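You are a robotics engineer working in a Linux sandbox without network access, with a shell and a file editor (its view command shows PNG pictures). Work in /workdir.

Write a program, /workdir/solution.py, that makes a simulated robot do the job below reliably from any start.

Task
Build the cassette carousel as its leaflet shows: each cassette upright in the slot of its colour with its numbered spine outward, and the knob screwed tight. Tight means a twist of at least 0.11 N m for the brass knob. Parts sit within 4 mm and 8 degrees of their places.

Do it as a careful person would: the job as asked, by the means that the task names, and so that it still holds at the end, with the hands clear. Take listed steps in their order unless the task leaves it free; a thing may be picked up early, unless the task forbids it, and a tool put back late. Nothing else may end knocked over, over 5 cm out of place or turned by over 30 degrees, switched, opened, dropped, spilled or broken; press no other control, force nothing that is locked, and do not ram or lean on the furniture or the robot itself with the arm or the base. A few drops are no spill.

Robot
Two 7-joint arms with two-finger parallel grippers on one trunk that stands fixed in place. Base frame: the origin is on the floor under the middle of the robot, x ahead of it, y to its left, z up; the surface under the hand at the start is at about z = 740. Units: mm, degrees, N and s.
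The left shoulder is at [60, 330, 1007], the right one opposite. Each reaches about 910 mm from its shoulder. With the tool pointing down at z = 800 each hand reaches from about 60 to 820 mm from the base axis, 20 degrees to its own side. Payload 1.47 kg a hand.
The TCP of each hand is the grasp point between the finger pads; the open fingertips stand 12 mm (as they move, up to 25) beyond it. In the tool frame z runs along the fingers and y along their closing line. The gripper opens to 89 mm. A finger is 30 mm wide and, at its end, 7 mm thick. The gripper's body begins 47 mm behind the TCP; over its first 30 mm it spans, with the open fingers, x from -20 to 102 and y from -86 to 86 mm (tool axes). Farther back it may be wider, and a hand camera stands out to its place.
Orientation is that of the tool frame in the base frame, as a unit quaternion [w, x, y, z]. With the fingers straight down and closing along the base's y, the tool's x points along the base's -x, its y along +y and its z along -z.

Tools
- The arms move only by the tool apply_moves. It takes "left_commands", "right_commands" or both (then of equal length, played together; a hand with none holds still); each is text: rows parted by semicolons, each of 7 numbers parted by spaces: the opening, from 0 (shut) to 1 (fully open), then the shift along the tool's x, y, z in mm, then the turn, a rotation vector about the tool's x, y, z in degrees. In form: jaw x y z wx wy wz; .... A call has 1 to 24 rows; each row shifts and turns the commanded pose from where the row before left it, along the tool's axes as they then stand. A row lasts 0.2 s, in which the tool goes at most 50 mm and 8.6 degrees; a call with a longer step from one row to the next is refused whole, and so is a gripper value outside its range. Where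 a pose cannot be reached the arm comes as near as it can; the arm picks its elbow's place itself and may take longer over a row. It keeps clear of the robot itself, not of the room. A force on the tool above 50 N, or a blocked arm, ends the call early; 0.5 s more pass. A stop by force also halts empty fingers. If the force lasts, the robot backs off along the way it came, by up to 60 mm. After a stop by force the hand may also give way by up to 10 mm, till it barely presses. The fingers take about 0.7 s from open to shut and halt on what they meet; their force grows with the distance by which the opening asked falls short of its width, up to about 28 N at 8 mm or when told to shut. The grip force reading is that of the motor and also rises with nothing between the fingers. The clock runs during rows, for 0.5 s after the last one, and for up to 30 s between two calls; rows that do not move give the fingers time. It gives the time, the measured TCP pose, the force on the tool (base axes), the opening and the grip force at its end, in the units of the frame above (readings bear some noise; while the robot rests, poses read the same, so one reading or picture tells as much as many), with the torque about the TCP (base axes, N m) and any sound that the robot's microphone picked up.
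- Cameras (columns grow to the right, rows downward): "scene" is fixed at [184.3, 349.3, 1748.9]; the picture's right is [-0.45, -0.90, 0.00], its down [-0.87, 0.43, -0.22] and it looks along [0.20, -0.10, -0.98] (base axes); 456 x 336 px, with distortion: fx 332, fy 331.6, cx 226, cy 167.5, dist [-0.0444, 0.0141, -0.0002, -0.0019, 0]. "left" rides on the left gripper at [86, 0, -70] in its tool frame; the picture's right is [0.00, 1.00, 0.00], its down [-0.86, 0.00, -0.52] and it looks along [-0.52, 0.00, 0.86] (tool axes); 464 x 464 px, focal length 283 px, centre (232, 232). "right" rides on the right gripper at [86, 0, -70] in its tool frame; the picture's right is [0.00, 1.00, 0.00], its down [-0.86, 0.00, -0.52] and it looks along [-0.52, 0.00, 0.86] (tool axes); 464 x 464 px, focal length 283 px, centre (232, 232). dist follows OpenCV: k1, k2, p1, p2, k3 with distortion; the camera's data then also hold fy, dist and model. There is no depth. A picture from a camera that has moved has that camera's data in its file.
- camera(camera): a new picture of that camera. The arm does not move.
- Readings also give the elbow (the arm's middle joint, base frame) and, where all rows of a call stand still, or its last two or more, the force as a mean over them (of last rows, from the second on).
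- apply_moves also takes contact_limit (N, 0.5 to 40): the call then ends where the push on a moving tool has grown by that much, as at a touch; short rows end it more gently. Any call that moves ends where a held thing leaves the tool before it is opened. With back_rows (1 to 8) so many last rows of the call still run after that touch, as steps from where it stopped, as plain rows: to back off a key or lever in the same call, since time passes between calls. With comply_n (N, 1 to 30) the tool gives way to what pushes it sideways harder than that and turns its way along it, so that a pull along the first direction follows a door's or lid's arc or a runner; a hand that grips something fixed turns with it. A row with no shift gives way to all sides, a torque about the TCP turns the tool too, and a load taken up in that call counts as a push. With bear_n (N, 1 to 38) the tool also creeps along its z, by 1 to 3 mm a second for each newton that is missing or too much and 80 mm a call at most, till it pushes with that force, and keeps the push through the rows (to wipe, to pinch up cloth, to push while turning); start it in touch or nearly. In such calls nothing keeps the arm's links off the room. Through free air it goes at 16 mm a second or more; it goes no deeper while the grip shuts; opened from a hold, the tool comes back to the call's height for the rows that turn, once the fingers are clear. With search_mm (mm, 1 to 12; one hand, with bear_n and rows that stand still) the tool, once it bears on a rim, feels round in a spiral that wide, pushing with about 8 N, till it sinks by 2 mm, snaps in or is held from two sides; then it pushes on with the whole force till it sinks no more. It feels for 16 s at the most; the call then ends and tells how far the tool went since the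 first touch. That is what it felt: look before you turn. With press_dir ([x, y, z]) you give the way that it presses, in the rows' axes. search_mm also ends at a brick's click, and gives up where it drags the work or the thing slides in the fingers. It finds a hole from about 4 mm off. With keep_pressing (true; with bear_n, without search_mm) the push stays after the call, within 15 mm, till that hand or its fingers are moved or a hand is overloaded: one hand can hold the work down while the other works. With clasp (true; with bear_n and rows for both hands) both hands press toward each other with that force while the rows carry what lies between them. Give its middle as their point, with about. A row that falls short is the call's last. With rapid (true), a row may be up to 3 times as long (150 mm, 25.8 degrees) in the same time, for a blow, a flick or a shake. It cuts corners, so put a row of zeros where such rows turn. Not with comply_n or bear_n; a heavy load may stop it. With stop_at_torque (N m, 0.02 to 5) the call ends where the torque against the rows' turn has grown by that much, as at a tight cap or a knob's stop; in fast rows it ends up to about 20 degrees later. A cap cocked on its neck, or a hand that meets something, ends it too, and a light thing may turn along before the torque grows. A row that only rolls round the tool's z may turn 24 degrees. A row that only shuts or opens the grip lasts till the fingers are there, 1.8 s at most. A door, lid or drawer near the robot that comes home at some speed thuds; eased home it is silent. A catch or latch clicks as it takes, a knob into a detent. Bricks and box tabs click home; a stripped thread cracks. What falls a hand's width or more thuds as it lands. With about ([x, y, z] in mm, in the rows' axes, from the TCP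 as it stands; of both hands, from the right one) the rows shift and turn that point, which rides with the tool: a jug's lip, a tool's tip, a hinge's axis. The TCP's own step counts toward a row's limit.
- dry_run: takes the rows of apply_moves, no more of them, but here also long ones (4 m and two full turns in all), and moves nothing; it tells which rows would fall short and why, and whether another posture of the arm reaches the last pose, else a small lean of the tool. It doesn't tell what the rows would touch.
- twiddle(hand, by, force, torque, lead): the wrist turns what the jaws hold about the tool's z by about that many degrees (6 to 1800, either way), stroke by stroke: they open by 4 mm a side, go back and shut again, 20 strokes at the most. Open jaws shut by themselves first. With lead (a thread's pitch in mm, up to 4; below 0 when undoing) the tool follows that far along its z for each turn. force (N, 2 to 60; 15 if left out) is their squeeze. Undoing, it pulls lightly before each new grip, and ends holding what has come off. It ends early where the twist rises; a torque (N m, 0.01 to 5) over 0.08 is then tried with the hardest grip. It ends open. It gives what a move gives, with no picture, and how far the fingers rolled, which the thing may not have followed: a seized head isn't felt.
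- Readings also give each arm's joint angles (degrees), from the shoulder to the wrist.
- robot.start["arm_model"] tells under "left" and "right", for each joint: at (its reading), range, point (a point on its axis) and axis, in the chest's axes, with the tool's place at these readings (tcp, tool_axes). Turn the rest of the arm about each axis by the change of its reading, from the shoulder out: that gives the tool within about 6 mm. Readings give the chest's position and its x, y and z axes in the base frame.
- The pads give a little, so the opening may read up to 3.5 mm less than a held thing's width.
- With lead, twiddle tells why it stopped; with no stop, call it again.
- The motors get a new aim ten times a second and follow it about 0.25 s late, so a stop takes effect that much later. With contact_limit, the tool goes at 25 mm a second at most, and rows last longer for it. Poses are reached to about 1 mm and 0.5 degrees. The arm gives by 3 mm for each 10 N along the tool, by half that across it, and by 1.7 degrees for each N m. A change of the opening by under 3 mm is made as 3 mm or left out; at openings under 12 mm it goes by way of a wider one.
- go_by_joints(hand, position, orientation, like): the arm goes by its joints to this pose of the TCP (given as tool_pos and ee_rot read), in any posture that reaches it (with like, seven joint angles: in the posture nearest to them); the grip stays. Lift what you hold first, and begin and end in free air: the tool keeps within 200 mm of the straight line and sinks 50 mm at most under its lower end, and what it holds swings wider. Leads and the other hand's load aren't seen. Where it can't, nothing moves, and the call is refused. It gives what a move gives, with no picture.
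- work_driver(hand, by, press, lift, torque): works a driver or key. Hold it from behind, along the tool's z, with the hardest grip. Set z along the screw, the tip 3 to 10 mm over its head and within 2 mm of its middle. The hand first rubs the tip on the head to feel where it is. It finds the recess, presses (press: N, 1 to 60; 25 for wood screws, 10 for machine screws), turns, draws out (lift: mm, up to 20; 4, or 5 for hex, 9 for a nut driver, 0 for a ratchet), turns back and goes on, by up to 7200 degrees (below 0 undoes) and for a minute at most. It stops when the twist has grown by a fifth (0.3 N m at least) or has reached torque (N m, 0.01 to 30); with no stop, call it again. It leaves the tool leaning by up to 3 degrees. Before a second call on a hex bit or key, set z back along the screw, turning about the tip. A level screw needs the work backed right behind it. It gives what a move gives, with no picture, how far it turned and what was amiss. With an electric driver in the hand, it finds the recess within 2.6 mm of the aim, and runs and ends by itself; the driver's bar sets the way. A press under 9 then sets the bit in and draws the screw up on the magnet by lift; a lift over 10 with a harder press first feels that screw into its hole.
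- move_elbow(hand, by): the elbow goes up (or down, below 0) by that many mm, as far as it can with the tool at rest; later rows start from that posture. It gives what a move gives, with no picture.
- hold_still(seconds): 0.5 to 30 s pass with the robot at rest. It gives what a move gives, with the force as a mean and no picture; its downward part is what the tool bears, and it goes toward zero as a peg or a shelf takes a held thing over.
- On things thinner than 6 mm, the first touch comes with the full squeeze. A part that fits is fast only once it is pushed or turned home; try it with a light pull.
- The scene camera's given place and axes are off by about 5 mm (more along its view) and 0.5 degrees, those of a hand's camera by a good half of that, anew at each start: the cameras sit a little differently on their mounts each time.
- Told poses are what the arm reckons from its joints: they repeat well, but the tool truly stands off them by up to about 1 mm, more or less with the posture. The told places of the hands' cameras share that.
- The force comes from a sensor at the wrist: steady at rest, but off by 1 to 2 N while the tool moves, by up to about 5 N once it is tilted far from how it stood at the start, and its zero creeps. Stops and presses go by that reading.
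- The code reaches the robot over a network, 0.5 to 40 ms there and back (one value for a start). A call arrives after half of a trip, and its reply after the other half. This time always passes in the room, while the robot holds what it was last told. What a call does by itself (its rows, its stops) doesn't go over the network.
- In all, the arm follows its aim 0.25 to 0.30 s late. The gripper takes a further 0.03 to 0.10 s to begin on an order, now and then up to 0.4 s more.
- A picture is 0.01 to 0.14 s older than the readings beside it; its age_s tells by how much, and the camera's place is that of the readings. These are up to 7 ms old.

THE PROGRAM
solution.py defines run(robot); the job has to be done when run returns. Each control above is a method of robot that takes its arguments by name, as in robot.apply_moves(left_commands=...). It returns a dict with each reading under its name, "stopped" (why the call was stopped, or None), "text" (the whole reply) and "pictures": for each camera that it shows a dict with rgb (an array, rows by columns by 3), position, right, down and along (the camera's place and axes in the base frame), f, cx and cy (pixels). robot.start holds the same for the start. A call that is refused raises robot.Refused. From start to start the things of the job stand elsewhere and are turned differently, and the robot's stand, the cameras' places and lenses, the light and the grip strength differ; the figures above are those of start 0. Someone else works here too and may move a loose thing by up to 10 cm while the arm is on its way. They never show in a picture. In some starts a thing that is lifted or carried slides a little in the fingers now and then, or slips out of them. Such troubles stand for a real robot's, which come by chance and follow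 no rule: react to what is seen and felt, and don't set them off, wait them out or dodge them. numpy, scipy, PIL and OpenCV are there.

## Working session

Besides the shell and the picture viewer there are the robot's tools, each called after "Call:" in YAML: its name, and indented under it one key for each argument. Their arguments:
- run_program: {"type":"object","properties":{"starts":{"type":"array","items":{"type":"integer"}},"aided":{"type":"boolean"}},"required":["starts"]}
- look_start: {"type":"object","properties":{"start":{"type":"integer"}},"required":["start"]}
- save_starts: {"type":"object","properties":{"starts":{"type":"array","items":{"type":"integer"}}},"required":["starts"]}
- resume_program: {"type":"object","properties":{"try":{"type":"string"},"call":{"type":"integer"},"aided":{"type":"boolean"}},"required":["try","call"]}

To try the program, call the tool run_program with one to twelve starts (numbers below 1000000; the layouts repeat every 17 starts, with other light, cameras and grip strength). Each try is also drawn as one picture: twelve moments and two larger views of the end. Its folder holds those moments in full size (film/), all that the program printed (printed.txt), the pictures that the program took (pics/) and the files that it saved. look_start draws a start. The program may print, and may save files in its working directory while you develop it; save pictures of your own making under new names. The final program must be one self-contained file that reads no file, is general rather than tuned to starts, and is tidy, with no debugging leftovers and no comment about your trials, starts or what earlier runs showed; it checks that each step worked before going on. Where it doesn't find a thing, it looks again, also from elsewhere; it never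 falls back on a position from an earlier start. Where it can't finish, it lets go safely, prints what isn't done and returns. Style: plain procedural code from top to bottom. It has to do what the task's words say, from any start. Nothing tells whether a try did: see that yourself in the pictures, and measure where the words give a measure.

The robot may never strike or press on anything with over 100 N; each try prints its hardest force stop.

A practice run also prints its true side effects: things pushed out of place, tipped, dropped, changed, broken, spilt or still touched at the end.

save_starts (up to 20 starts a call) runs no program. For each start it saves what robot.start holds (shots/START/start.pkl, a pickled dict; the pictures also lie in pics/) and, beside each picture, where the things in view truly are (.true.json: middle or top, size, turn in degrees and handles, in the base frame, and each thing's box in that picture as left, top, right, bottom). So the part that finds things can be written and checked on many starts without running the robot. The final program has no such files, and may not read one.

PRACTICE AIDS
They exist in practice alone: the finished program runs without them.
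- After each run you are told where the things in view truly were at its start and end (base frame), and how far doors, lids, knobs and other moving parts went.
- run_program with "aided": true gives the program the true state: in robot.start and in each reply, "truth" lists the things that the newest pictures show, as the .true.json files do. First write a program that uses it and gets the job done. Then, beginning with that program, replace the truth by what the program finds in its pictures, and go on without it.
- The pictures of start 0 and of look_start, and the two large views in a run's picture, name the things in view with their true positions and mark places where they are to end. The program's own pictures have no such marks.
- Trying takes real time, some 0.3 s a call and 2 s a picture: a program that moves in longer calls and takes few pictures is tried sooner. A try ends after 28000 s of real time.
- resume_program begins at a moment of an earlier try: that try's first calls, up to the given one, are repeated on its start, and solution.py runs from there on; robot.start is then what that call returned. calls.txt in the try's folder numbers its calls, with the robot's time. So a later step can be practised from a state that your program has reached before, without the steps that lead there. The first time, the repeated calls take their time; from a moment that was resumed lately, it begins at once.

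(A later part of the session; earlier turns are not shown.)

```bash
cd /workdir && cat src/a_head.py src/b_arm.py src/c_shapes.py
```

```text
"""Build the cassette carousel as its leaflet shows.

Order: bearing, platter and column onto the foot's spindle, the eight cassettes
into their slots, then the crown, and the knob screwed tight.

Units are mm, degrees and N, in the base frame. A thing's pose is a 4x4 matrix
with its origin in the middle of its underside. A hand's stance is
[x, y, z, heading, tilt, cant]: the heading is the way its camera side faces,
the tilt leans the fingers that way, and the cant is the slope of their closing line.
"""
from contextlib import suppress
from itertools import combinations, product
from types import SimpleNamespace

import cv2
import numpy as np
from scipy.optimize import linear_sum_assignment
from scipy.spatial import ConvexHull, KDTree
from scipy.spatial.transform import Rotation

TABLE = 740.0
FULL_GAP = 89.0
UP = np.array([0.0, 0.0, 1.0])
ALL_ROUND = np.arange(0, 360, 10)
CAMERA = np.array([86.0, 0.0, -70.0])              # in the tool frame
SIGHT = np.array([-0.516, 0.0, 0.857])


class Trouble(Exception):
    """A step did not work; the message says what was seen or felt."""


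# ---------------------------------------------------------------- geometry

def unit(v):
    return v / np.maximum(np.linalg.norm(v, axis=-1, keepdims=True), 1e-9)


def wrap(angle):
    return (angle + 180.0) % 360.0 - 180.0


def azimuth(v):
    v = np.asarray(v)
    return np.degrees(np.arctan2(v[..., 1], v[..., 0]))


def level(angle):
    """The level unit vector with this azimuth."""
    a = np.radians(angle)
    return np.stack([np.cos(a), np.sin(a), np.zeros_like(a)], -1)


def pose_at(position, yaw=0.0, pitch=0.0, roll=0.0):
    pose = np.eye(4)
    pose[:3, :3] = Rotation.from_euler("ZYX", [yaw, pitch, roll], degrees=True).as_matrix()
    pose[:3, 3] = position
    return pose


def placed(pose, points):
    return np.asarray(points) @ pose[:3, :3].T + pose[:3, 3]


def plumb(heading, cant):
    """The steepest way up between the fingers."""
    slope = np.radians(cant)[..., None]
    return UP * np.cos(slope) + level(heading + 90) * np.sin(slope)


def tool_axes(heading, tilt, cant=0.0):
    """The tool's axes as matrix columns, for one stance or many."""
    ahead, up, lean = level(heading), plumb(heading, cant), np.radians(tilt)[..., None]
    x = ahead * np.cos(lean) + up * np.sin(lean)
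    z = ahead * np.sin(lean) - up * np.cos(lean)
    return np.stack([x, np.cross(z, x), z], -1)


def tool_pose(stance):
    pose = np.eye(4)
    pose[:3, :3] = tool_axes(*stance[3:])
    pose[:3, 3] = stance[:3]
    return pose


def raised(stances, by):
    out = np.array(stances, float)
    out[..., :3] += by * plumb(out[..., 3], out[..., 5])
    return out


def stances_with(point, at, headings, tilts):
    """All stances of these headings and tilts that bring a point of the tool to a place."""
    heading, tilt = (g.ravel() for g in np.meshgrid(np.asarray(headings, float), np.asarray(tilts, float)))
    return np.column_stack([at - tool_axes(heading, tilt) @ np.asarray(point, float), heading, tilt, 0 * tilt])


def swung(stances, axis, angle):
    """The stances turned about an upright axis."""
    out = np.array(stances, float)
    out[..., :3] = placed(pose_at(axis, angle), out[..., :3] - axis)
    out[..., 3] += angle
    return out


def apart(pose, other):
    return np.linalg.norm(pose[:3, 3] - other[:3, 3])


def lean_of(pose):
    return np.degrees(np.arccos(np.clip(pose[2, 2], -1, 1)))


def spun(pose, angle):
    """A pose turned about its own z."""
    return pose @ pose_at([0, 0, 0], angle)


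def in_steps(stances, step, turn=8.0):
    """The way through these stances, cut into short steps; the first stance is left out."""
    out = []
    for a, b in zip(stances[:-1], stances[1:]):
        d = b - a
        d[3] = wrap(d[3])
        count = int(np.ceil(max(np.linalg.norm(d[:3]) / step, np.linalg.norm(d[3:]) / turn, 1)))
        out += [a + d * k / count for k in range(1, count + 1)]
    return np.array(out)


# ---------------------------------------------------------------- the arms

def arm_of(start, hand):
    """One arm's joint axes and tool in the base frame, at the joint angles of the start."""
    model = start["arm_model"][hand]
    chest, chest_axes = np.array(start["chest position"]), np.array(start["chest axes"])
    points = chest + np.array(model["point"]) @ chest_axes
    axes = unit(np.array(model["axis"]) @ chest_axes)
    tool = (np.array(model["tool_axes"]) @ chest_axes).T
    return SimpleNamespace(
        points=points, axes=axes, at=np.array(model["at"]), limits=np.array(model["range"]),
        tcp=chest + np.array(model["tcp"]) @ chest_axes, tool=tool, shoulder=points[0],
        hand=hand, outboard=np.sign(points[0, 1]), gap=start[hand + "_finger_gap"])


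def bearing_from(arm, points):
    return azimuth(np.asarray(points)[..., :2] - arm.shoulder[:2])


def links(arm, joints):
    """Joint points, joint axes and the tool for each row of joint angles."""
    turn, shift = np.tile(np.eye(3), (len(joints), 1, 1)), np.zeros((len(joints), 3))
    points, axes = [], []
    for k in range(7):
        points.append(turn @ arm.points[k] + shift)
        axes.append(turn @ arm.axes[k])
        turn = Rotation.from_rotvec(axes[k] * (joints[:, k, None] - arm.at[k]), degrees=True).as_matrix() @ turn
        shift = points[k] - turn @ arm.points[k]
    return SimpleNamespace(points=np.stack(points, 1), axes=np.stack(axes, 1),
                           tcp=turn @ arm.tcp + shift, tool=turn @ arm.tool)


def postures(arm, stances, seed=None):
    """Joint angles for each stance, with the elbow up and no farther out than the shoulder.

    Also gives the room that is left, in degrees, to the joints' ends and to the
    stretched elbow and wrist; it is below zero where the stance can't be had.
    """
    wanted = tool_axes(*stances[:, 3:].T)
    outward = bearing_from(arm, stances)
    if seed is None:
        seed = np.tile([0.0, 5, 0, 105, 0, 70, 0], (len(stances), 1))
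        seed[:, 0] = -arm.outboard * outward
        seed[:, 6] = arm.outboard * wrap(stances[:, 3] - outward)
    joints = np.array(seed, float)
    for _ in range(30):
        now = links(arm, joints)
        moves = np.cross(now.axes, now.tcp[:, None] - now.points) * np.pi / 180
        turn = Rotation.from_matrix(wanted @ now.tool.transpose(0, 2, 1)).as_rotvec(degrees=True)
        miss = np.hstack([stances[:, :3] - now.tcp, 4 * turn])
        elbow_out = np.maximum((now.points[:, 3, 1] - arm.shoulder[1]) * arm.outboard + 15, 0)
        elbow_moves = np.cross(now.axes, now.points[:, 3:4] - now.points)[..., 1] * np.pi / 180 * arm.outboard
        elbow_moves *= (np.arange(7) < 3) * (elbow_out > 0)[:, None]
        wishes = np.stack([0.03 * elbow_moves, np.broadcast_to(0.02 * np.eye(7)[2], joints.shape)], -1)
        slope = np.concatenate([moves, 4 * now.axes, wishes], -1)
        error = np.column_stack([miss, -0.03 * elbow_out, -0.02 * joints[:, 2]])
        damping = 1e-3 + 0.05 * np.linalg.norm(miss, axis=1)
        normal = slope @ slope.transpose(0, 2, 1) + damping[:, None, None] * np.eye(7)
        step = np.linalg.solve(normal, slope @ error[..., None])[..., 0]
        joints += step / np.maximum(np.abs(step).max(1, keepdims=True) / 15, 1)
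    room = np.min([*(joints - arm.limits[:, 0]).T - 8, *(arm.limits[:, 1] - joints).T - 8,
                   joints[:, 3] - 42, np.abs(joints[:, 5]) - 12], axis=0)
    return joints, np.where(np.linalg.norm(miss, axis=1) < 2, room, -100)


def fingertip(gap):
    """How far the fingertips stand beyond the TCP at this opening."""
    return np.interp(gap, [0, 18, 40, 54, 67, 89], [25.0, 25.3, 24.2, 22.5, 19.6, 12.3])


def reading(job, what):
    return np.array(job.reply[f"{job.arm.hand}_{what}"], float)


def measured_pose(job):
    w, x, y, z = reading(job, "ee_rot")
    pose = np.eye(4)
    pose[:3, :3] = Rotation.from_quat([x, y, z, w]).as_matrix()
    pose[:3, 3] = reading(job, "tool_pos")
    return pose


def stance_now(job):
    pose = measured_pose(job)
    return np.array([*pose[:3, 3], azimuth(pose[:3, 1]) + 90,
                     *np.degrees([np.arctan2(pose[2, 0], -pose[2, 2]), np.arcsin(pose[2, 1])])])


def call(job, control, **arguments):
    """Use one of the robot's controls; gives the reason why it stopped early, or None."""
    try:
        job.reply = getattr(job.robot, control)(**arguments)
    except job.robot.Refused as refusal:
        raise Trouble(f"a move was refused: {refusal}") from None
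    trace(job, control, arguments)
    if job.held and reading(job, "finger_gap") < job.width - 7:
        name, job.held = job.held, None
        job.poses[name] = measured_pose(job) @ job.grip
        job.lost.add(name)
        raise Trouble(f"the {name} left the fingers")
    return job.reply["stopped"]


def send(job, rows, **options):
    """Play rows of shifts and turns in the tool's axes."""
    jaw = job.arm.gap / FULL_GAP
    for first in range(0, len(rows), 24):
        text = "; ".join(" ".join(f"{v:.3f}" for v in (jaw, *row)) for row in rows[first:first + 24])
        stopped = call(job, "apply_moves", **{job.arm.hand + "_commands": text}, **options)
        if stopped:
            return stopped
    return None


def shift(job, by, step, **options):
    """Shift the hand by so much in the base frame, in rows of this length."""
    count = max(int(np.ceil(np.linalg.norm(by) / step)), 1)
    return send(job, [[*np.asarray(by) @ measured_pose(job)[:3, :3] / count, 0, 0, 0]] * count, **options)


def follow(job, stances, step=30.0, **options):
    """Go through the stances in straight lines, from where the hand is measured to be."""
    rows, last = [], measured_pose(job)
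    for stance in in_steps([stance_now(job), *stances], step, turn=7.0):
        pose = tool_pose(stance)
        change = np.linalg.inv(last) @ pose
        turn = Rotation.from_matrix(change[:3, :3]).as_rotvec(degrees=True)
        parts = int(np.ceil(max(np.linalg.norm(turn), 1e-6) / 8.4))
        rows += [[*change[:3, 3] / parts, *turn / parts]] * parts
        last = pose
    return send(job, rows, **options)


def go(job, stance, step=30.0, **options):
    """Go straight to a stance through free air."""
    for _ in range(3):
        stopped = follow(job, [stance], step, **options)
        if stopped and "left the tool" in stopped:
            continue
        if stopped or apart(measured_pose(job), tool_pose(stance)) < 2.5:
            break
    if stopped or apart(measured_pose(job), tool_pose(stance)) > 8:
        raise Trouble("the hand met something on its way" if stopped else "the hand can't reach that far")


def swing_to(job, joints):
    chain = links(job.arm, joints[None])
    x, y, z, w = Rotation.from_matrix(chain.tool[0]).as_quat().tolist()
    stopped = call(job, "go_by_joints", hand=job.arm.hand, position=chain.tcp[0].tolist(),
                   orientation=[w, x, y, z], like=joints.tolist())
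    if stopped:
        raise Trouble(f"the arm was stopped on its way: {stopped}")


def set_gap(job, gap):
    if gap != job.arm.gap:
        job.arm.gap = gap
        send(job, [[0] * 6])

# ---------------------------------------------------------------- shapes of the parts

def convex(corners):
    """A convex piece: its bounding planes, and points along its edges with the two faces at each."""
    hull = ConvexHull(corners)
    normals, rows = hull.equations[:, :3], []
    for face, (vertices, neighbours) in enumerate(zip(hull.simplices, hull.neighbors)):
        for k, other in enumerate(neighbours):
            if other > face and normals[face] @ normals[other] < 0.99999:
                a, b = hull.points[np.delete(vertices, k)]
                count = int(np.ceil(np.linalg.norm(b - a) / 4))
                rows += [[a + (b - a) * (i + 0.5) / count, (b - a) / count, normals[face], normals[other]]
                         for i in range(count)]
    return SimpleNamespace(planes=np.unique(hull.equations.round(5), axis=0), edges=np.array(rows),
                           corners=hull.points)


def lathe(*profile):
    """A round piece from (radius, height) pairs."""
    sides = 24 if max(r for r, _ in profile) < 8 else 48
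    ring = level(np.arange(sides) * 360 / sides) * (1 + (np.pi / sides) ** 2 / 3)
    return convex(np.vstack([ring * r + UP * z for r, z in profile]))


def block(xs, ys, zs, yaw=0.0):
    return convex(placed(pose_at([0, 0, 0], yaw), [[x, y, z] for x in xs for y in ys for z in zs]))


def shape(*pieces):
    corners = np.vstack([p.corners for p in pieces])
    return SimpleNamespace(pieces=pieces, edges=np.vstack([p.edges for p in pieces]), corners=corners,
                           height=corners[:, 2].max(), radius=np.linalg.norm(corners[:, :2], axis=1).max())


def moved_piece(piece, pose):
    normals = piece.planes[:, :3] @ pose[:3, :3].T
    edges = piece.edges @ pose[:3, :3].T
    edges[:, 0] += pose[:3, 3]
    return SimpleNamespace(planes=np.column_stack([normals, piece.planes[:, 3] - normals @ pose[:3, 3]]),
                           edges=edges, corners=placed(pose, piece.corners))


def bore(height):
    return lathe((5.5, -0.05), (5.5, height + 0.05))


def trough(yaw):
    """One of the platter's slots: two side walls, the outer wall and the inner tab."""
    return [block((45, 102), (9.3, 11.8), (3, 20.3), yaw), block((45, 102), (-9.3, -11.8), (3, 20.3), yaw),
            block((102, 104.9), (-12.5, 12.5), (3, 20.8), yaw), block((26.8, 29.3), (-8.2, 8.2), (3, 20.8), yaw)]


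SLOTS = ["red", "orange", "yellow", "green", "teal", "blue", "purple", "pink"]    # anticlockwise
HUES = np.array([357, 27, 49, 130, 182, 222, 270, 330])
CASSETTE = shape(block((-34.5, 34.5), (-8.3, 8.3), (0, 109)))                      # the spine faces +x
CASSETTE_TOP = shape(block((-34.5, 34.5), (-8.3, 8.3), (108.9, 109)))
RACK_PLACES = [(x, y, 4) for x in (-52, 52) for y in (-69, -23, 23, 69)]
RACK_TOPS = shape(*[block((x - 34.5, x + 34.5), (y - 8.3, y + 8.3), (z + 108.9, z + 109)) for x, y, z in RACK_PLACES])
RACK = shape(block((-95, 95), (-94, 94), (0, 4.5)),
             *[block((x - 30, x + 30), (y + 9.4 * side, y + 15.2 * side), (0, 17.5)) for x, y, _ in RACK_PLACES for side in (-1, 1)])
LEAFLET = shape(convex(np.array([[x, y, z] for y in (-210, 210) for x, z in ((0, 0), (193, 0), (186, 265))], float)))
SLOT = shape(block((27, 105), (-12, 12), (3, 21)))
DISC = [lathe((107.8, 0), (107.8, 5.3)), lathe((20.8, 1), (20.8, 46.3)), bore(46.3)]
SHAPES = {
    "foot": shape(lathe((66, 0), (66, 9.6), (63.5, 12.3), (12, 20.5)),
                  lathe((4.9, 15), (4.9, 170)), lathe((4.2, 165), (4.2, 180.5), (3.2, 181.5))),
    "bearing": shape(lathe((20.5, 0), (20.5, 11.3)), bore(11.3)),
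    "platter": shape(*DISC, *[piece for k in range(8) for piece in trough(45 * k)]),
    "column": shape(lathe((13.7, 0), (13.7, 72)), bore(72)),
    "crown": shape(lathe((41.8, 0), (41.8, 5.7)), lathe((19.8, 1), (19.8, 19.8)), bore(19.8)),
    "knob": shape(lathe((11.2, 0), (11.2, 16)), lathe((13.7, 13), (15.8, 16), (15.8, 25.8), (13.6, 29), (6.3, 31))),
    **{colour: CASSETTE for colour in SLOTS}}

# Where each part belongs on the carousel, whose x runs along the red slot.
SEATS = {
    **{name: pose_at([0, 0, z]) for name, z in
       (("foot", 0), ("bearing", 20.5), ("platter", 32), ("column", 78), ("crown", 150), ("knob", 170))},
    **{colour: pose_at(level(45 * k) * 66 + 37 * UP, 45 * k) for k, colour in enumerate(SLOTS)}}
ORDER = ["foot", "bearing", "platter", "column", "green", "yellow", "orange", "red",
         "pink", "purple", "blue", "teal", "crown", "knob"]
EITHER_WAY_UP = ("bearing", "column")
STUD_TOP, SHOULDER, SLOT_LIP = TABLE + 182, TABLE + 170, TABLE + 53

# How wide each part is where it's gripped, and how far above its underside the fingers end.
GRIPS = {"foot": (9.8, 153), "bearing": (41, 1.5), "platter": (41.6, 27.7), "column": (27.4, 50),
         "crown": (39.6, 7.5), "knob": (31.6, 10.5), **{colour: (16.6, 82) for colour in SLOTS}}


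# Where else a part can be gripped: its width there, how far that stretches to each side of its axis, and up it.
WAISTS = {"bearing": [(41, 0, 2, 9)], "platter": [(41.6, 0, 29, 44)],
          "column": [(27.4, 0, 3, 69)], "crown": [(39.6, 0, 8, 18), (83.6, 0, 1, 5)], "knob": [(31.6, 0, 17, 25)],
          **{colour: [(16.6, 32, 3, 106), (69, 6, 3, 106)] for colour in SLOTS}}

# The leans with which a part can be let go on the table, and how far each leaves it from standing right.
RESTS = {"bearing": {0: 0, 180: 0, 30: 1}, "platter": {0: 0}, "column": {0: 0, 180: 0, 90: 6},
         "crown": {0: 0, 30: 1, 60: 2, 180: 8}, "knob": {0: 0, 12: 1, 90: 6}, **{colour: {0: 0, 90: 6} for colour in SLOTS}}


def cassette_skin():
    """Points on a cassette about its middle, their normals, and how each counts the three maps of colour_maps."""
    coloured, white, rows = (1, 0, -0.3), (-0.3, 0.6, -0.25), []
    for side in (-1, 1):
        for x in (-32, -22, -11, 0, 11, 22, 32):
            rows += [[x, 8.3 * side, z, 0, side, 0, *(white if abs(x) < 28 and 6 < z < 52 else coloured)] for z in np.linspace(3, 106, 12)]
            rows += [[x, y, 54.5 + 54.5 * side, 0, 0, side, *coloured] for y in (-4, 4)]
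    rows = np.float32(rows)
    return SimpleNamespace(points=rows[:, :3] - np.float32(54.5 * UP), normals=rows[:, 3:6], weights=rows[:, 6:] / 40)


SKIN = cassette_skin()


def shape_of(job, name):
    """A part's shape; the foot's takes in what has been put on its spindle."""
    if name != "foot":
        return SHAPES[name]
    return shape(*[moved_piece(piece, SEATS[part]) for part in ["foot", *job.built[1:]] if part not in SLOTS
                   for piece in SHAPES[part].pieces])


def middle_of(name, pose):
    return placed(pose, SHAPES[name].height / 2 * UP)


def pose_of(job, name):
    if name == job.held:
        return measured_pose(job) @ job.grip
    return job.poses["foot"] @ SEATS[name] if name in job.built else job.poses[name]
```

```bash
cd /workdir && cat src/d_vision.py src/e_find.py
```

```text
# ---------------------------------------------------------------- pictures

def corrected(view, lens):
    """The camera's true axes (as rows) and place, given how it sits off its told mount."""
    axes = Rotation.from_rotvec(lens[3:], degrees=True).as_matrix().T @ view.told_axes
    return axes, view.told_position + lens[:3] @ view.told_axes


def project(view, points):
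    seen = (points - view.position.astype(points.dtype)) @ view.axes.T.astype(points.dtype)
    return seen[..., :2] * (view.focal / np.maximum(seen[..., 2:], 1)) + view.centre.astype(points.dtype)


def sample(image, pixels):
    flat = pixels.reshape(-1, pixels.shape[-2], 2).astype(np.float32)
    values = [cv2.remap(image, flat[k:k + 30000], None, cv2.INTER_LINEAR) for k in range(0, len(flat), 30000)]
    return np.concatenate(values).reshape(*pixels.shape[:-1], -1)


def clear_of_fingers(view, tool, gap):
    """A mask of the pixels that the hand's own fingers and body leave free."""
    mask = np.ones(view.rgb.shape[:2], np.uint8)
    tip, inner = fingertip(gap), gap / 2
    parts = [[(x, y, -44) for x in (-30, 24) for y in (-55, 55)] + [(x, y, -68) for x in (-30, 24) for y in (-55, 55)]]
    for side in (-1, 1):
        parts.append([(x, side * (inner + y), tip + z) for x in (-16, 16)
                      for y, z in ((-0.5, 1), (8, 1), (13, -14), (13, -42), (-0.5, -42))])
        parts.append([(x, side * (inner + y), z) for x in (-14, 14)
                      for y, z in ((0, tip - 38), (16, tip - 36), (44, -50), (44, -64), (-inner + 4, -56))])
    for corners in parts:
        pixels = project(view, placed(tool, np.array(corners, float)))
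        cv2.fillConvexPoly(mask, cv2.convexHull(pixels.round().astype(np.int32)), 0)
    return cv2.erode(mask, np.ones((5, 5), np.uint8), borderValue=0).astype(np.float32)


def make_view(picture, lens, tool, gap):
    """A picture with its camera, and maps of its edges' directions that don't depend on the light."""
    view = SimpleNamespace(
        told_axes=np.array([picture["right"], picture["down"], picture["along"]]),
        told_position=np.array(picture["position"]), focal=float(picture["f"]),
        centre=np.array([picture["cx"] - 0.5, picture["cy"] - 0.5]), tool=tool,
        rgb=cv2.GaussianBlur(picture["rgb"].astype(np.float32), (0, 0), 0.7))
    view.axes, view.position = corrected(view, lens)
    free = clear_of_fingers(view, tool, gap)
    slope = (cv2.Scharr(view.rgb, -1, 1, 0) + 1j * cv2.Scharr(view.rgb, -1, 0, 1)) / 32
    doubled = np.sum(slope ** 2, -1)
    energy = np.abs(doubled).astype(np.float32)
    floor = (1.5 + 0.02 * view.rgb.mean(-1)) ** 2
    around = cv2.GaussianBlur(energy, (0, 0), 3.0) + floor
    doubled = doubled / np.sqrt((energy + floor) * around) * free
    view.sharp = np.dstack([doubled.real, doubled.imag, free]).astype(np.float32)
    view.soft = cv2.GaussianBlur(view.sharp, (0, 0), 1.6) * np.float32([1.6, 1.6, 1])
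    return view


def look(job):
    send(job, [[0] * 6])
    picture = job.robot.camera(camera=job.arm.hand)["pictures"][job.arm.hand]
    keep(job, picture)
    return make_view(picture, job.lens, measured_pose(job), float(reading(job, "finger_gap")))


def hidden(points, eye, pieces):
    """Which points have one of these pieces between them and the eye."""
    out = np.zeros(len(points), bool)
    for piece in pieces:
        depth = points @ piece.planes[:, :3].T + piece.planes[:, 3] + 0.02
        rate = (eye - points) @ piece.planes[:, :3].T
        crossing = -depth / np.where(np.abs(rate) < 1e-9, 1e-9, rate)
        enters = np.where(rate < 0, crossing, 0).max(1)
        leaves = np.where(rate >= 0, crossing, 1).min(1)
        out |= np.maximum(enters, 0) < leaves
    return out


def behind(points, view, blockers):
    """Which points are hidden from the camera by one of these things, given as (model, pose) pairs."""
    out = np.zeros(len(points), bool)
    for model, pose in blockers:
        back = np.linalg.inv(pose)
        out[~out] = hidden(placed(back, points[~out]), placed(back, view.position), model.pieces)
    return out


def outline(model, pose, view, blockers=()):
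    """The model's visible edge points, each with its doubled direction in the picture and its weight."""
    eye = placed(np.linalg.inv(pose), view.position)
    points, tangents, first, second = model.edges.transpose(1, 0, 2)
    facing = [np.sum(normals * (eye - points), -1) > 0 for normals in (first, second)]
    rim = facing[0] != facing[1]
    keep = np.flatnonzero(rim | (facing[0] & (np.sum(first * second, -1) < 0.3)))
    keep = keep[~behind(placed(pose, points[keep]), view, [(model, pose), *blockers])]
    world = placed(pose, points[keep])
    run = project(view, placed(pose, points[keep] + tangents[keep])) - project(view, world)
    normal = run[:, 1] - 1j * run[:, 0]
    weight = np.minimum(np.abs(normal), 12) * np.where(rim[keep], 1.0, 0.5)
    doubled = np.exp(2j * np.angle(normal)) * weight
    return world.astype(np.float32), np.column_stack([doubled.real, doubled.imag, weight]).astype(np.float32)


def match(view, edge_map, points, weights):
    """For each set of outline points: the edge evidence found, and the length of outline in view."""
    if not len(weights):
        return np.zeros((2, len(points)))
    found = np.einsum("knc,nc->ck", sample(edge_map, project(view, points)), weights)
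    return np.array([found[0] + found[1], found[2]])


def in_view(view, point, margin=40):
    pixel = project(view, np.asarray(point, float))
    return bool(np.all(pixel > -margin) and np.all(pixel < np.array(view.rgb.shape[1::-1]) + margin))


def scan(model, views, spots, poses):
    """Try the model, lying as in each of the poses, at every spot; gives the fits, spots by poses."""
    sums = np.zeros((2, len(spots), len(poses)))
    tiles = np.unique(spots[:, :2] // 60, axis=0, return_inverse=True)[1].ravel()
    for tile in range(tiles.max() + 1):
        members = np.flatnonzero(tiles == tile)
        middle = spots[members].mean(0)
        shifts = (spots[members] - middle)[:, None].astype(np.float32)
        for view in views:
            if in_view(view, middle):
                for k, pose in enumerate(poses):
                    points, weights = outline(model, pose_at(middle) @ pose, view)
                    stride = len(points) // 70 + 1
                    sums[:, members, k] += match(view, view.soft, points[::stride] + shifts, weights[::stride] * stride)
    return sums[0] / (sums[1] + 4 * model.radius)


def refine(model, pose, views, spread, axes=np.eye(3), blockers=(), pivot=None):
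    """The best fit near this pose, and the pose that gives it. The spread is how far to shift along and turn about the axes."""
    random = np.random.default_rng(0)
    spread = np.array(spread, float)
    if pivot is None:
        pivot = placed(pose, [0, 0, model.height / 2])

    def moved(change):
        out = np.eye(4)
        out[:3, :3] = Rotation.from_rotvec(axes @ change[3:], degrees=True).as_matrix()
        out[:3, 3] = pivot - out[:3, :3] @ pivot + axes @ change[:3]
        return out @ pose

    mean, scatter = np.zeros(6), np.diag(spread)
    for turn in range(12):
        if turn % 4 == 0:
            base, lines = mean, [outline(model, moved(mean), view, blockers) for view in views]
        changes = mean + random.standard_normal((160, 6)) @ scatter
        shift, spin = (np.float32((changes - base)[:, k:k + 3] @ axes.T)[:, None] for k in (0, 3))
        sums = np.zeros((2, len(changes)))
        for view, (points, weights) in zip(views, lines):
            tried = points + shift + np.cross(np.radians(spin), points - np.float32(pivot + axes @ base[:3]))
            sums += match(view, view.soft if turn < 3 else view.sharp, tried, weights)
        fits = sums[0] / (sums[1] + model.radius * np.clip(len(views), 1, 4))
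        best = np.argsort(0.01 * np.sum((changes / np.maximum(spread, 1e-9)) ** 2, 1) - fits)[:20]
        scatter = 1.1 * np.linalg.qr((changes[best] - (changes[best].mean(0) + mean) / 2) / np.sqrt(20), "r")
        mean = changes[best].mean(0)
    return float(fits[best].mean()), moved(mean)



def edge_misses(view, points, weights, reach):
    """For outline points: how far across the outline the picture's edge lies, in pixels, how plain
    that edge is, and how the miss changes as the point moves along the camera's axes."""
    half = np.arctan2(weights[:, 1], weights[:, 0]) / 2
    normals = np.column_stack([np.cos(half), np.sin(half)])
    steps = np.arange(-reach, reach + 0.1, 0.5)
    found = sample(view.sharp, project(view, points)[:, None] + steps[:, None] * normals[:, None])
    strength = np.einsum("nsc,nc->ns", found, weights * [1, 1, 0]) / np.maximum(weights[:, 2:], 1e-6)
    peaks = (strength[:, 1:-1] > strength[:, :-2]) & (strength[:, 1:-1] >= strength[:, 2:])
    best = np.argmax(peaks * strength[:, 1:-1] * np.exp(-0.7 * (steps[1:-1] / reach) ** 2), 1)
    rows = np.arange(len(points))
    before, top, after = (strength[rows, best + k] for k in range(3))
    miss = steps[best + 1] + 0.25 * (after - before) / np.maximum(2 * top - before - after, 1e-6)
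    plain = peaks[rows, best] * np.clip(top - 0.4, 0, 1) * weights[:, 2] * (found[..., 2].min(1) > 0.9)
    seen = (points - view.position) @ view.axes.T
    slope = np.column_stack([normals, -np.sum(normals * seen[:, :2], 1) / seen[:, 2]]) * view.focal / seen[:, 2:]
    return np.clip(miss, -reach, reach), plain * (seen[:, 2] > 30), slope, seen


def calibrate(views, things, lens, reaches=(6, 5, 4, 3, 2.5, 2, 2)):
    """How the camera sits on its mount, from things at rest on the table seen from several sides.

    The things, as [model, pose] pairs, and the views are corrected along the way.
    """
    prior = np.concatenate([[3, 3, 3, 0.3, 0.3, 0.3], np.tile([20, 20, 0.5, 10], len(things)),
                            np.tile([0.4, 0.4, 0.4, 0.04, 0.04, 0.04], len(views))])
    state = np.zeros(len(prior))
    state[:6] = lens
    first = [pose for _, pose in things]
    of_view = 6 + 4 * len(things) + 6 * np.arange(len(views))[:, None] + np.arange(6)
    for reach in reaches:
        normal, pull = np.diag(1.0 / prior ** 2), -state / prior ** 2
        for view, own in zip(views, of_view):
            view.axes, view.position = corrected(view, state[:6] + state[own])
            for k, (model, pose) in enumerate(things):
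                if not in_view(view, pose[:3, 3]):
                    continue
                points, weights = outline(model, pose, view)
                miss, plain, slope, seen = edge_misses(view, points, weights, reach)
                camera = -np.hstack([slope, np.radians(np.cross(seen, slope))])
                shift = slope @ view.axes
                jacobian = np.column_stack([camera, camera, shift, np.radians(np.cross(points - pose[:3, 3], shift)[:, 2])])
                trust = 0.2 * plain / (1 + (3 * miss / reach) ** 2) ** 2
                columns = np.concatenate([np.arange(6), own, 6 + 4 * k + np.arange(4)])
                normal[np.ix_(columns, columns)] += jacobian.T @ (jacobian * trust[:, None])
                pull[columns] += jacobian.T @ (trust * miss)
        state += np.linalg.solve(normal, pull)
        for thing, pose, change in zip(things, first, state[6:6 + 4 * len(things)].reshape(-1, 4)):
            thing[1] = pose_at(pose[:3, 3] + change[:3], change[3]) @ pose_at(-pose[:3, 3]) @ pose
    return state[:6]

# ---------------------------------------------------------------- finding the parts

def grid(low, high, step, z=TABLE):
    x, y = np.meshgrid(np.arange(low[0], high[0], step), np.arange(low[1], high[1], step))
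    return np.column_stack([x.ravel(), y.ravel(), np.full(x.size, z)])


def colours_at(view, points):
    """The colour at each point; not a number where the picture doesn't show it."""
    pixels = project(view, points)[:, None]
    return np.where(sample(view.sharp, pixels)[:, 0, 2:] > 0.9, sample(view.rgb, pixels)[:, 0], np.nan)


def tints_in(rgb):
    """Hue and saturation as one complex number."""
    return rgb.dot(np.exp(2j * np.pi * np.arange(3) / 3)) / (rgb.max(-1) + 8)


def tint_at(views, points):
    """The tint at each point, as the median of the pictures that show it."""
    rgb = np.ma.masked_invalid([colours_at(view, points) for view in views])
    turned = tints_in(rgb)
    return (np.ma.median(turned.real, 0) + 1j * np.ma.median(turned.imag, 0)).filled(0)


def tint_of(views, pose, low, high):
    """The tint of a patch of a thing, given by two of its corners."""
    patch = np.random.default_rng(0).uniform(low, high, (30, 3))
    return tint_at(views, placed(pose, patch)).mean()


def candidates(model, views, spots, poses, count, blockers=()):
    """The best few places for the model among the spots, each refined, as (fit, pose), best first."""
    fits, found = scan(model, views, spots, poses), []
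    while len(found) < count and fits.max() > 0.1:
        spot, k = np.unravel_index(fits.argmax(), fits.shape)
        pose = pose_at(spots[spot]) @ poses[k]
        near = [view for view in views if in_view(view, spots[spot], 100)]
        found.append(refine(model, pose, near, [3, 3, 0, 0, 0, 4 * (len(poses) > 1)], blockers=blockers))
        fits[np.linalg.norm(spots - spots[spot], axis=1) < 25] = 0
    return sorted(found, key=lambda pair: -pair[0])


def with_red_ahead(pose, views, lift=0.0, filled=()):
    """A pose on the platter's axis, turned by whole slots so that its x runs along the red one."""
    tints = [[tint_of(views, pose @ pose_at(lift * UP, 45 * k), (50, -6, z), (95, 6, z)) for k in range(8)] for z in (12, 114)]
    agree = [sum(np.real(tints[colour in filled][(k + i) % 8] * np.exp(-1j * np.radians(HUES[i])))
                 for i, colour in enumerate(SLOTS)) for k in range(8)]
    agree[0] += 0.3
    return spun(pose, 45 * np.argmax(agree))


def turned_to_fit(model, pose, views, blockers=(), lift=0.0, filled=()):
    """The fit and pose of something with the platter's slots on it, once its axis is known."""
    turns = [pose_at(-pose[:3, 3]) @ spun(pose, yaw) for yaw in range(0, 45, 2)]
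    best = turns[scan(model, views, pose[None, :3, 3], turns).argmax()]
    fit, pose = refine(model, pose_at(pose[:3, 3]) @ best, views, [2, 2, 0, 0, 0, 2], pose[:3, :3], blockers)
    return fit, with_red_ahead(pose, views, lift, filled)


def lettering(views, pose, blockers):
    """How much lettering each good picture of a cassette's narrow side on +x shows: over 1 on the spine, under 0.5 on the back."""
    strip = placed(pose, [[34.5, y, z] for z in range(63, 103, 3) for y in range(-2, 3)])
    amounts = []
    for view in views:
        light = np.log(colours_at(view, strip).max(-1) + 6).reshape(-1, 5).mean(1)
        if unit(view.position - strip[35]) @ pose[:3, 0] > 0.3 and np.isfinite(light).all() and not behind(strip, view, blockers).any():
            amounts.append(5 * np.abs(np.diff(light, 2)).mean())
    return np.array(amounts)


def spine_ahead(views, pose, blockers):
    """Above zero as far as the pictures show a cassette's spine on its +x, below zero as far as they show its back there."""
    ahead, astern = (np.clip(lettering(views, side, blockers) - 0.6, -0.4, 1).sum() for side in (pose, spun(pose, 180)))
    return ahead - astern


def find_rack(views, spots):
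    """The rack by the tops of its cassettes; gives its pose, and the pose of each colour."""
    vivid = spots[np.abs(tint_at(views, spots + 113 * UP) - tint_at(views, spots[::50]).mean()) > 0.3]
    crowd = KDTree(vivid).query_ball_point(spots, 100, return_length=True)
    spots = spots[crowd > 0.75 * crowd.max()]
    for fit, rack in candidates(RACK_TOPS, views, spots, [pose_at([0, 0, 0], yaw) for yaw in range(0, 180, 4)], 3):
        places = [rack @ pose_at(place) for place in RACK_PLACES]
        spines = sum(spine_ahead(views, place, [(CASSETTE, other) for other in places if other is not place]) for place in places)
        places = [spun(place, 180 * (spines < 0)) for place in places]
        tints = np.array([tint_of(views, place, (-28, -5, 109), (28, 5, 109)) for place in places])
        off = np.abs(wrap(np.degrees(np.angle(tints))[:, None] - HUES))
        which, colours = linear_sum_assignment(off ** 2)
        log("rack", len(spots), fit, off[which, colours], "spines", spines)
        if off[which, colours].max() < 25:
            return rack, {SLOTS[k]: places[i] for i, k in zip(which, colours)}
    return None, {}


def covered(view, things):
    """A mask of the pixels that these things, as (model, pose) pairs, take up."""
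    mask = np.zeros(view.rgb.shape[:2], np.uint8)
    for model, pose in things:
        for piece in model.pieces:
            pixels = np.clip(project(view, placed(pose, piece.corners)), -2000, 2000)
            cv2.fillConvexPoly(mask, cv2.convexHull(pixels.round().astype(np.int32)), 1)
    return cv2.dilate(mask, np.ones((5, 5), np.uint8))


def likeness(tints, colour, table):
    """How well tints agree with a cassette's colour, which gloss makes paler and light from the table warmer."""
    hue = np.exp(1j * np.radians(HUES[SLOTS.index(colour)]))
    palest = abs(table) + 0.2 if abs(np.angle(table / hue, deg=True)) < 28 else 0.25
    along = np.array([tints, tints - 0.4 * table]) / hue
    return np.exp(-np.abs(along - np.clip(along.real, palest, 0.9)).min(0) / 0.05)


def colour_maps(view, name, table, others, alike):
    """Where a picture shows this cassette's colour, where white, and where the lack of them counts.

    Other things may hide the cassette. Alike holds, for each colour, the things
    that have it, or None if one of them may be anywhere.
    """
    tints, light = tints_in(view.rgb), view.rgb.max(-1) / np.median(view.rgb.max(-1))
    own, grey, wood = likeness(tints, name, table), *(np.exp(-np.abs(tints - share * table) / 0.05) for share in (0.3, 1))
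    rivals = sum(likeness(tints, colour, table) * (1 if things is None else 3 * covered(view, things)) for colour, things in alike.items())
    whole = own + grey + wood + rivals + 0.03
    maps = np.dstack([own / whole, grey / whole * np.clip(3 * light - 1.8, 0, 1), 1 - 0.5 * covered(view, others)])
    return np.float32(maps * view.sharp[..., 2:])


def skin_fits(views, maps, middles, turns):
    """How well the colours of a cassette fit the pictures, for each of these middles and turns."""
    middles, turns = np.float32(middles), np.float32(turns.as_matrix())
    points = middles[:, None] + SKIN.points @ turns.transpose(0, 2, 1)
    total = np.zeros(len(middles))
    for view, colours in zip(views, maps):
        facing = np.einsum("ni,nij->nj", unit(np.float32(view.position) - middles), turns) @ SKIN.normals.T
        total += np.einsum("np,npc,pc->n", np.maximum(facing - 0.15, 0) ** 0.7, sample(colours, project(view, points)), SKIN.weights)
    return total / len(views) - 0.02 * np.maximum(TABLE - points[..., 2].min(1), 0)


def guess_by_colour(views, maps, spot, random):
    """A pose near this spot in which a cassette's colours fit the pictures."""
    flips = Rotation.from_euler("x", 180 * (np.arange(600)[:, None] >= 520), degrees=True)
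    middles, turns = spot + 18 * random.standard_normal((1500, 3)), Rotation.random(1500, random)
    for spread in np.geomspace(12, 1.5, 16):
        parents = np.argsort(-skin_fits(views, maps, middles, turns))[np.arange(600) % 40]
        jolts = spread * random.standard_normal((600, 6)) * (np.arange(600) >= 40)[:, None]
        middles = middles[parents] + 0.6 * jolts[:, :3]
        turns = turns[parents] * Rotation.from_rotvec(jolts[:, 3:], degrees=True) * flips
    return pose_at(middles[0], *turns[0].as_euler("ZYX", degrees=True)) @ pose_at(-54.5 * UP)


def fit_cassette(views, maps, spot, blockers):
    """The fit and pose of a cassette that lies near this spot, whichever way; which side is its spine is left open."""
    random, found = np.random.default_rng(0), []
    maps = [cv2.GaussianBlur(colours, (0, 0), 2) for colours in maps]
    rests = [pose_at(z * UP, yaw, pitch, roll) @ pose_at(-54.5 * UP)
             for z, pitch, roll in ((56, 0, 0), (36, 90, 0), (8.3, 0, 90)) for yaw in range(0, 180, 6)]
    guesses = [pose for _, pose in candidates(CASSETTE, views, grid(spot[:2] - 50, spot[:2] + 50, 3), rests, 3, blockers)]
    for pose in guesses + [guess_by_colour(views, maps, spot, random) for _ in range(6)]:
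        for spread in ([3, 3, 3, 3, 3, 3], [1, 1, 1, 1, 1, 1]):
            fit, pose = refine(CASSETTE, pose, views, spread, blockers=blockers)
        ends = np.array([pose, pose @ pose_at(109 * UP, roll=180)])
        colours = skin_fits(views, maps, [placed(end, 54.5 * UP) for end in ends], Rotation.from_matrix(ends[:, :3, :3]))
        found.append((fit + colours.max(), fit * (colours.max() > 0.07), ends[np.argmax(colours)]))
        log("    skin", fit, colours, placed(pose, 54.5 * UP), lean_of(found[-1][2]))
    return max(found, key=lambda triple: triple[0])[1:]


def lying(model, leans, step):
    """Poses of a round part with these leans, toward every side, its middle over the origin and its lowest point at zero."""
    poses = []
    for lean in leans:
        pose = pose_at([0, 0, 0], 0, lean) @ pose_at(-model.height / 2 * UP)
        pose = pose_at(-placed(pose, model.corners)[:, 2].min() * UP) @ pose
        poses += [pose_at([0, 0, 0], yaw) @ pose for yaw in range(0, 360 if lean % 180 else 1, step)]
    return poses


def fit_round(model, leans, views, spot, blockers):
    """The fit and pose of a round part that lies near this spot, whichever way; standing on the table is the likeliest."""
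    around = grid(spot[:2] - 12, spot[:2] + 13, 3, 0)
    fit, pose = (candidates(model, views, around + TABLE * UP, [np.eye(4)], 1, blockers) or [(0, pose_at(spot))])[0]
    found = [(fit + 0.08, fit, pose)]
    for lean in leans:
        poses = lying(model, [lean], 12)
        floor = spot[2] - placed(poses[0], model.height / 2 * UP)[2]
        spots = np.vstack([around + z * UP for z in np.arange(max(floor - 15, TABLE), max(floor + 16, TABLE + 4), 3)])
        fits = scan(model, views, spots, poses)
        place, k = np.unravel_index(fits.argmax(), fits.shape)
        pose = pose_at(spots[place]) @ poses[k]
        for spread in ([2, 2, 2, 6, 6, 0], [1, 1, 1, 2, 2, 0]):
            fit, pose = refine(model, pose, views, spread, pose[:3, :3], blockers)
        found.append((fit - 0.1 * max(TABLE - 1.5 - placed(pose, model.corners)[:, 2].min(), 0), fit, pose))
    log("    round", [(round(fit, 2), round(lean_of(pose))) for _, fit, pose in found])
    return max(found, key=lambda triple: triple[0])[1:]
```

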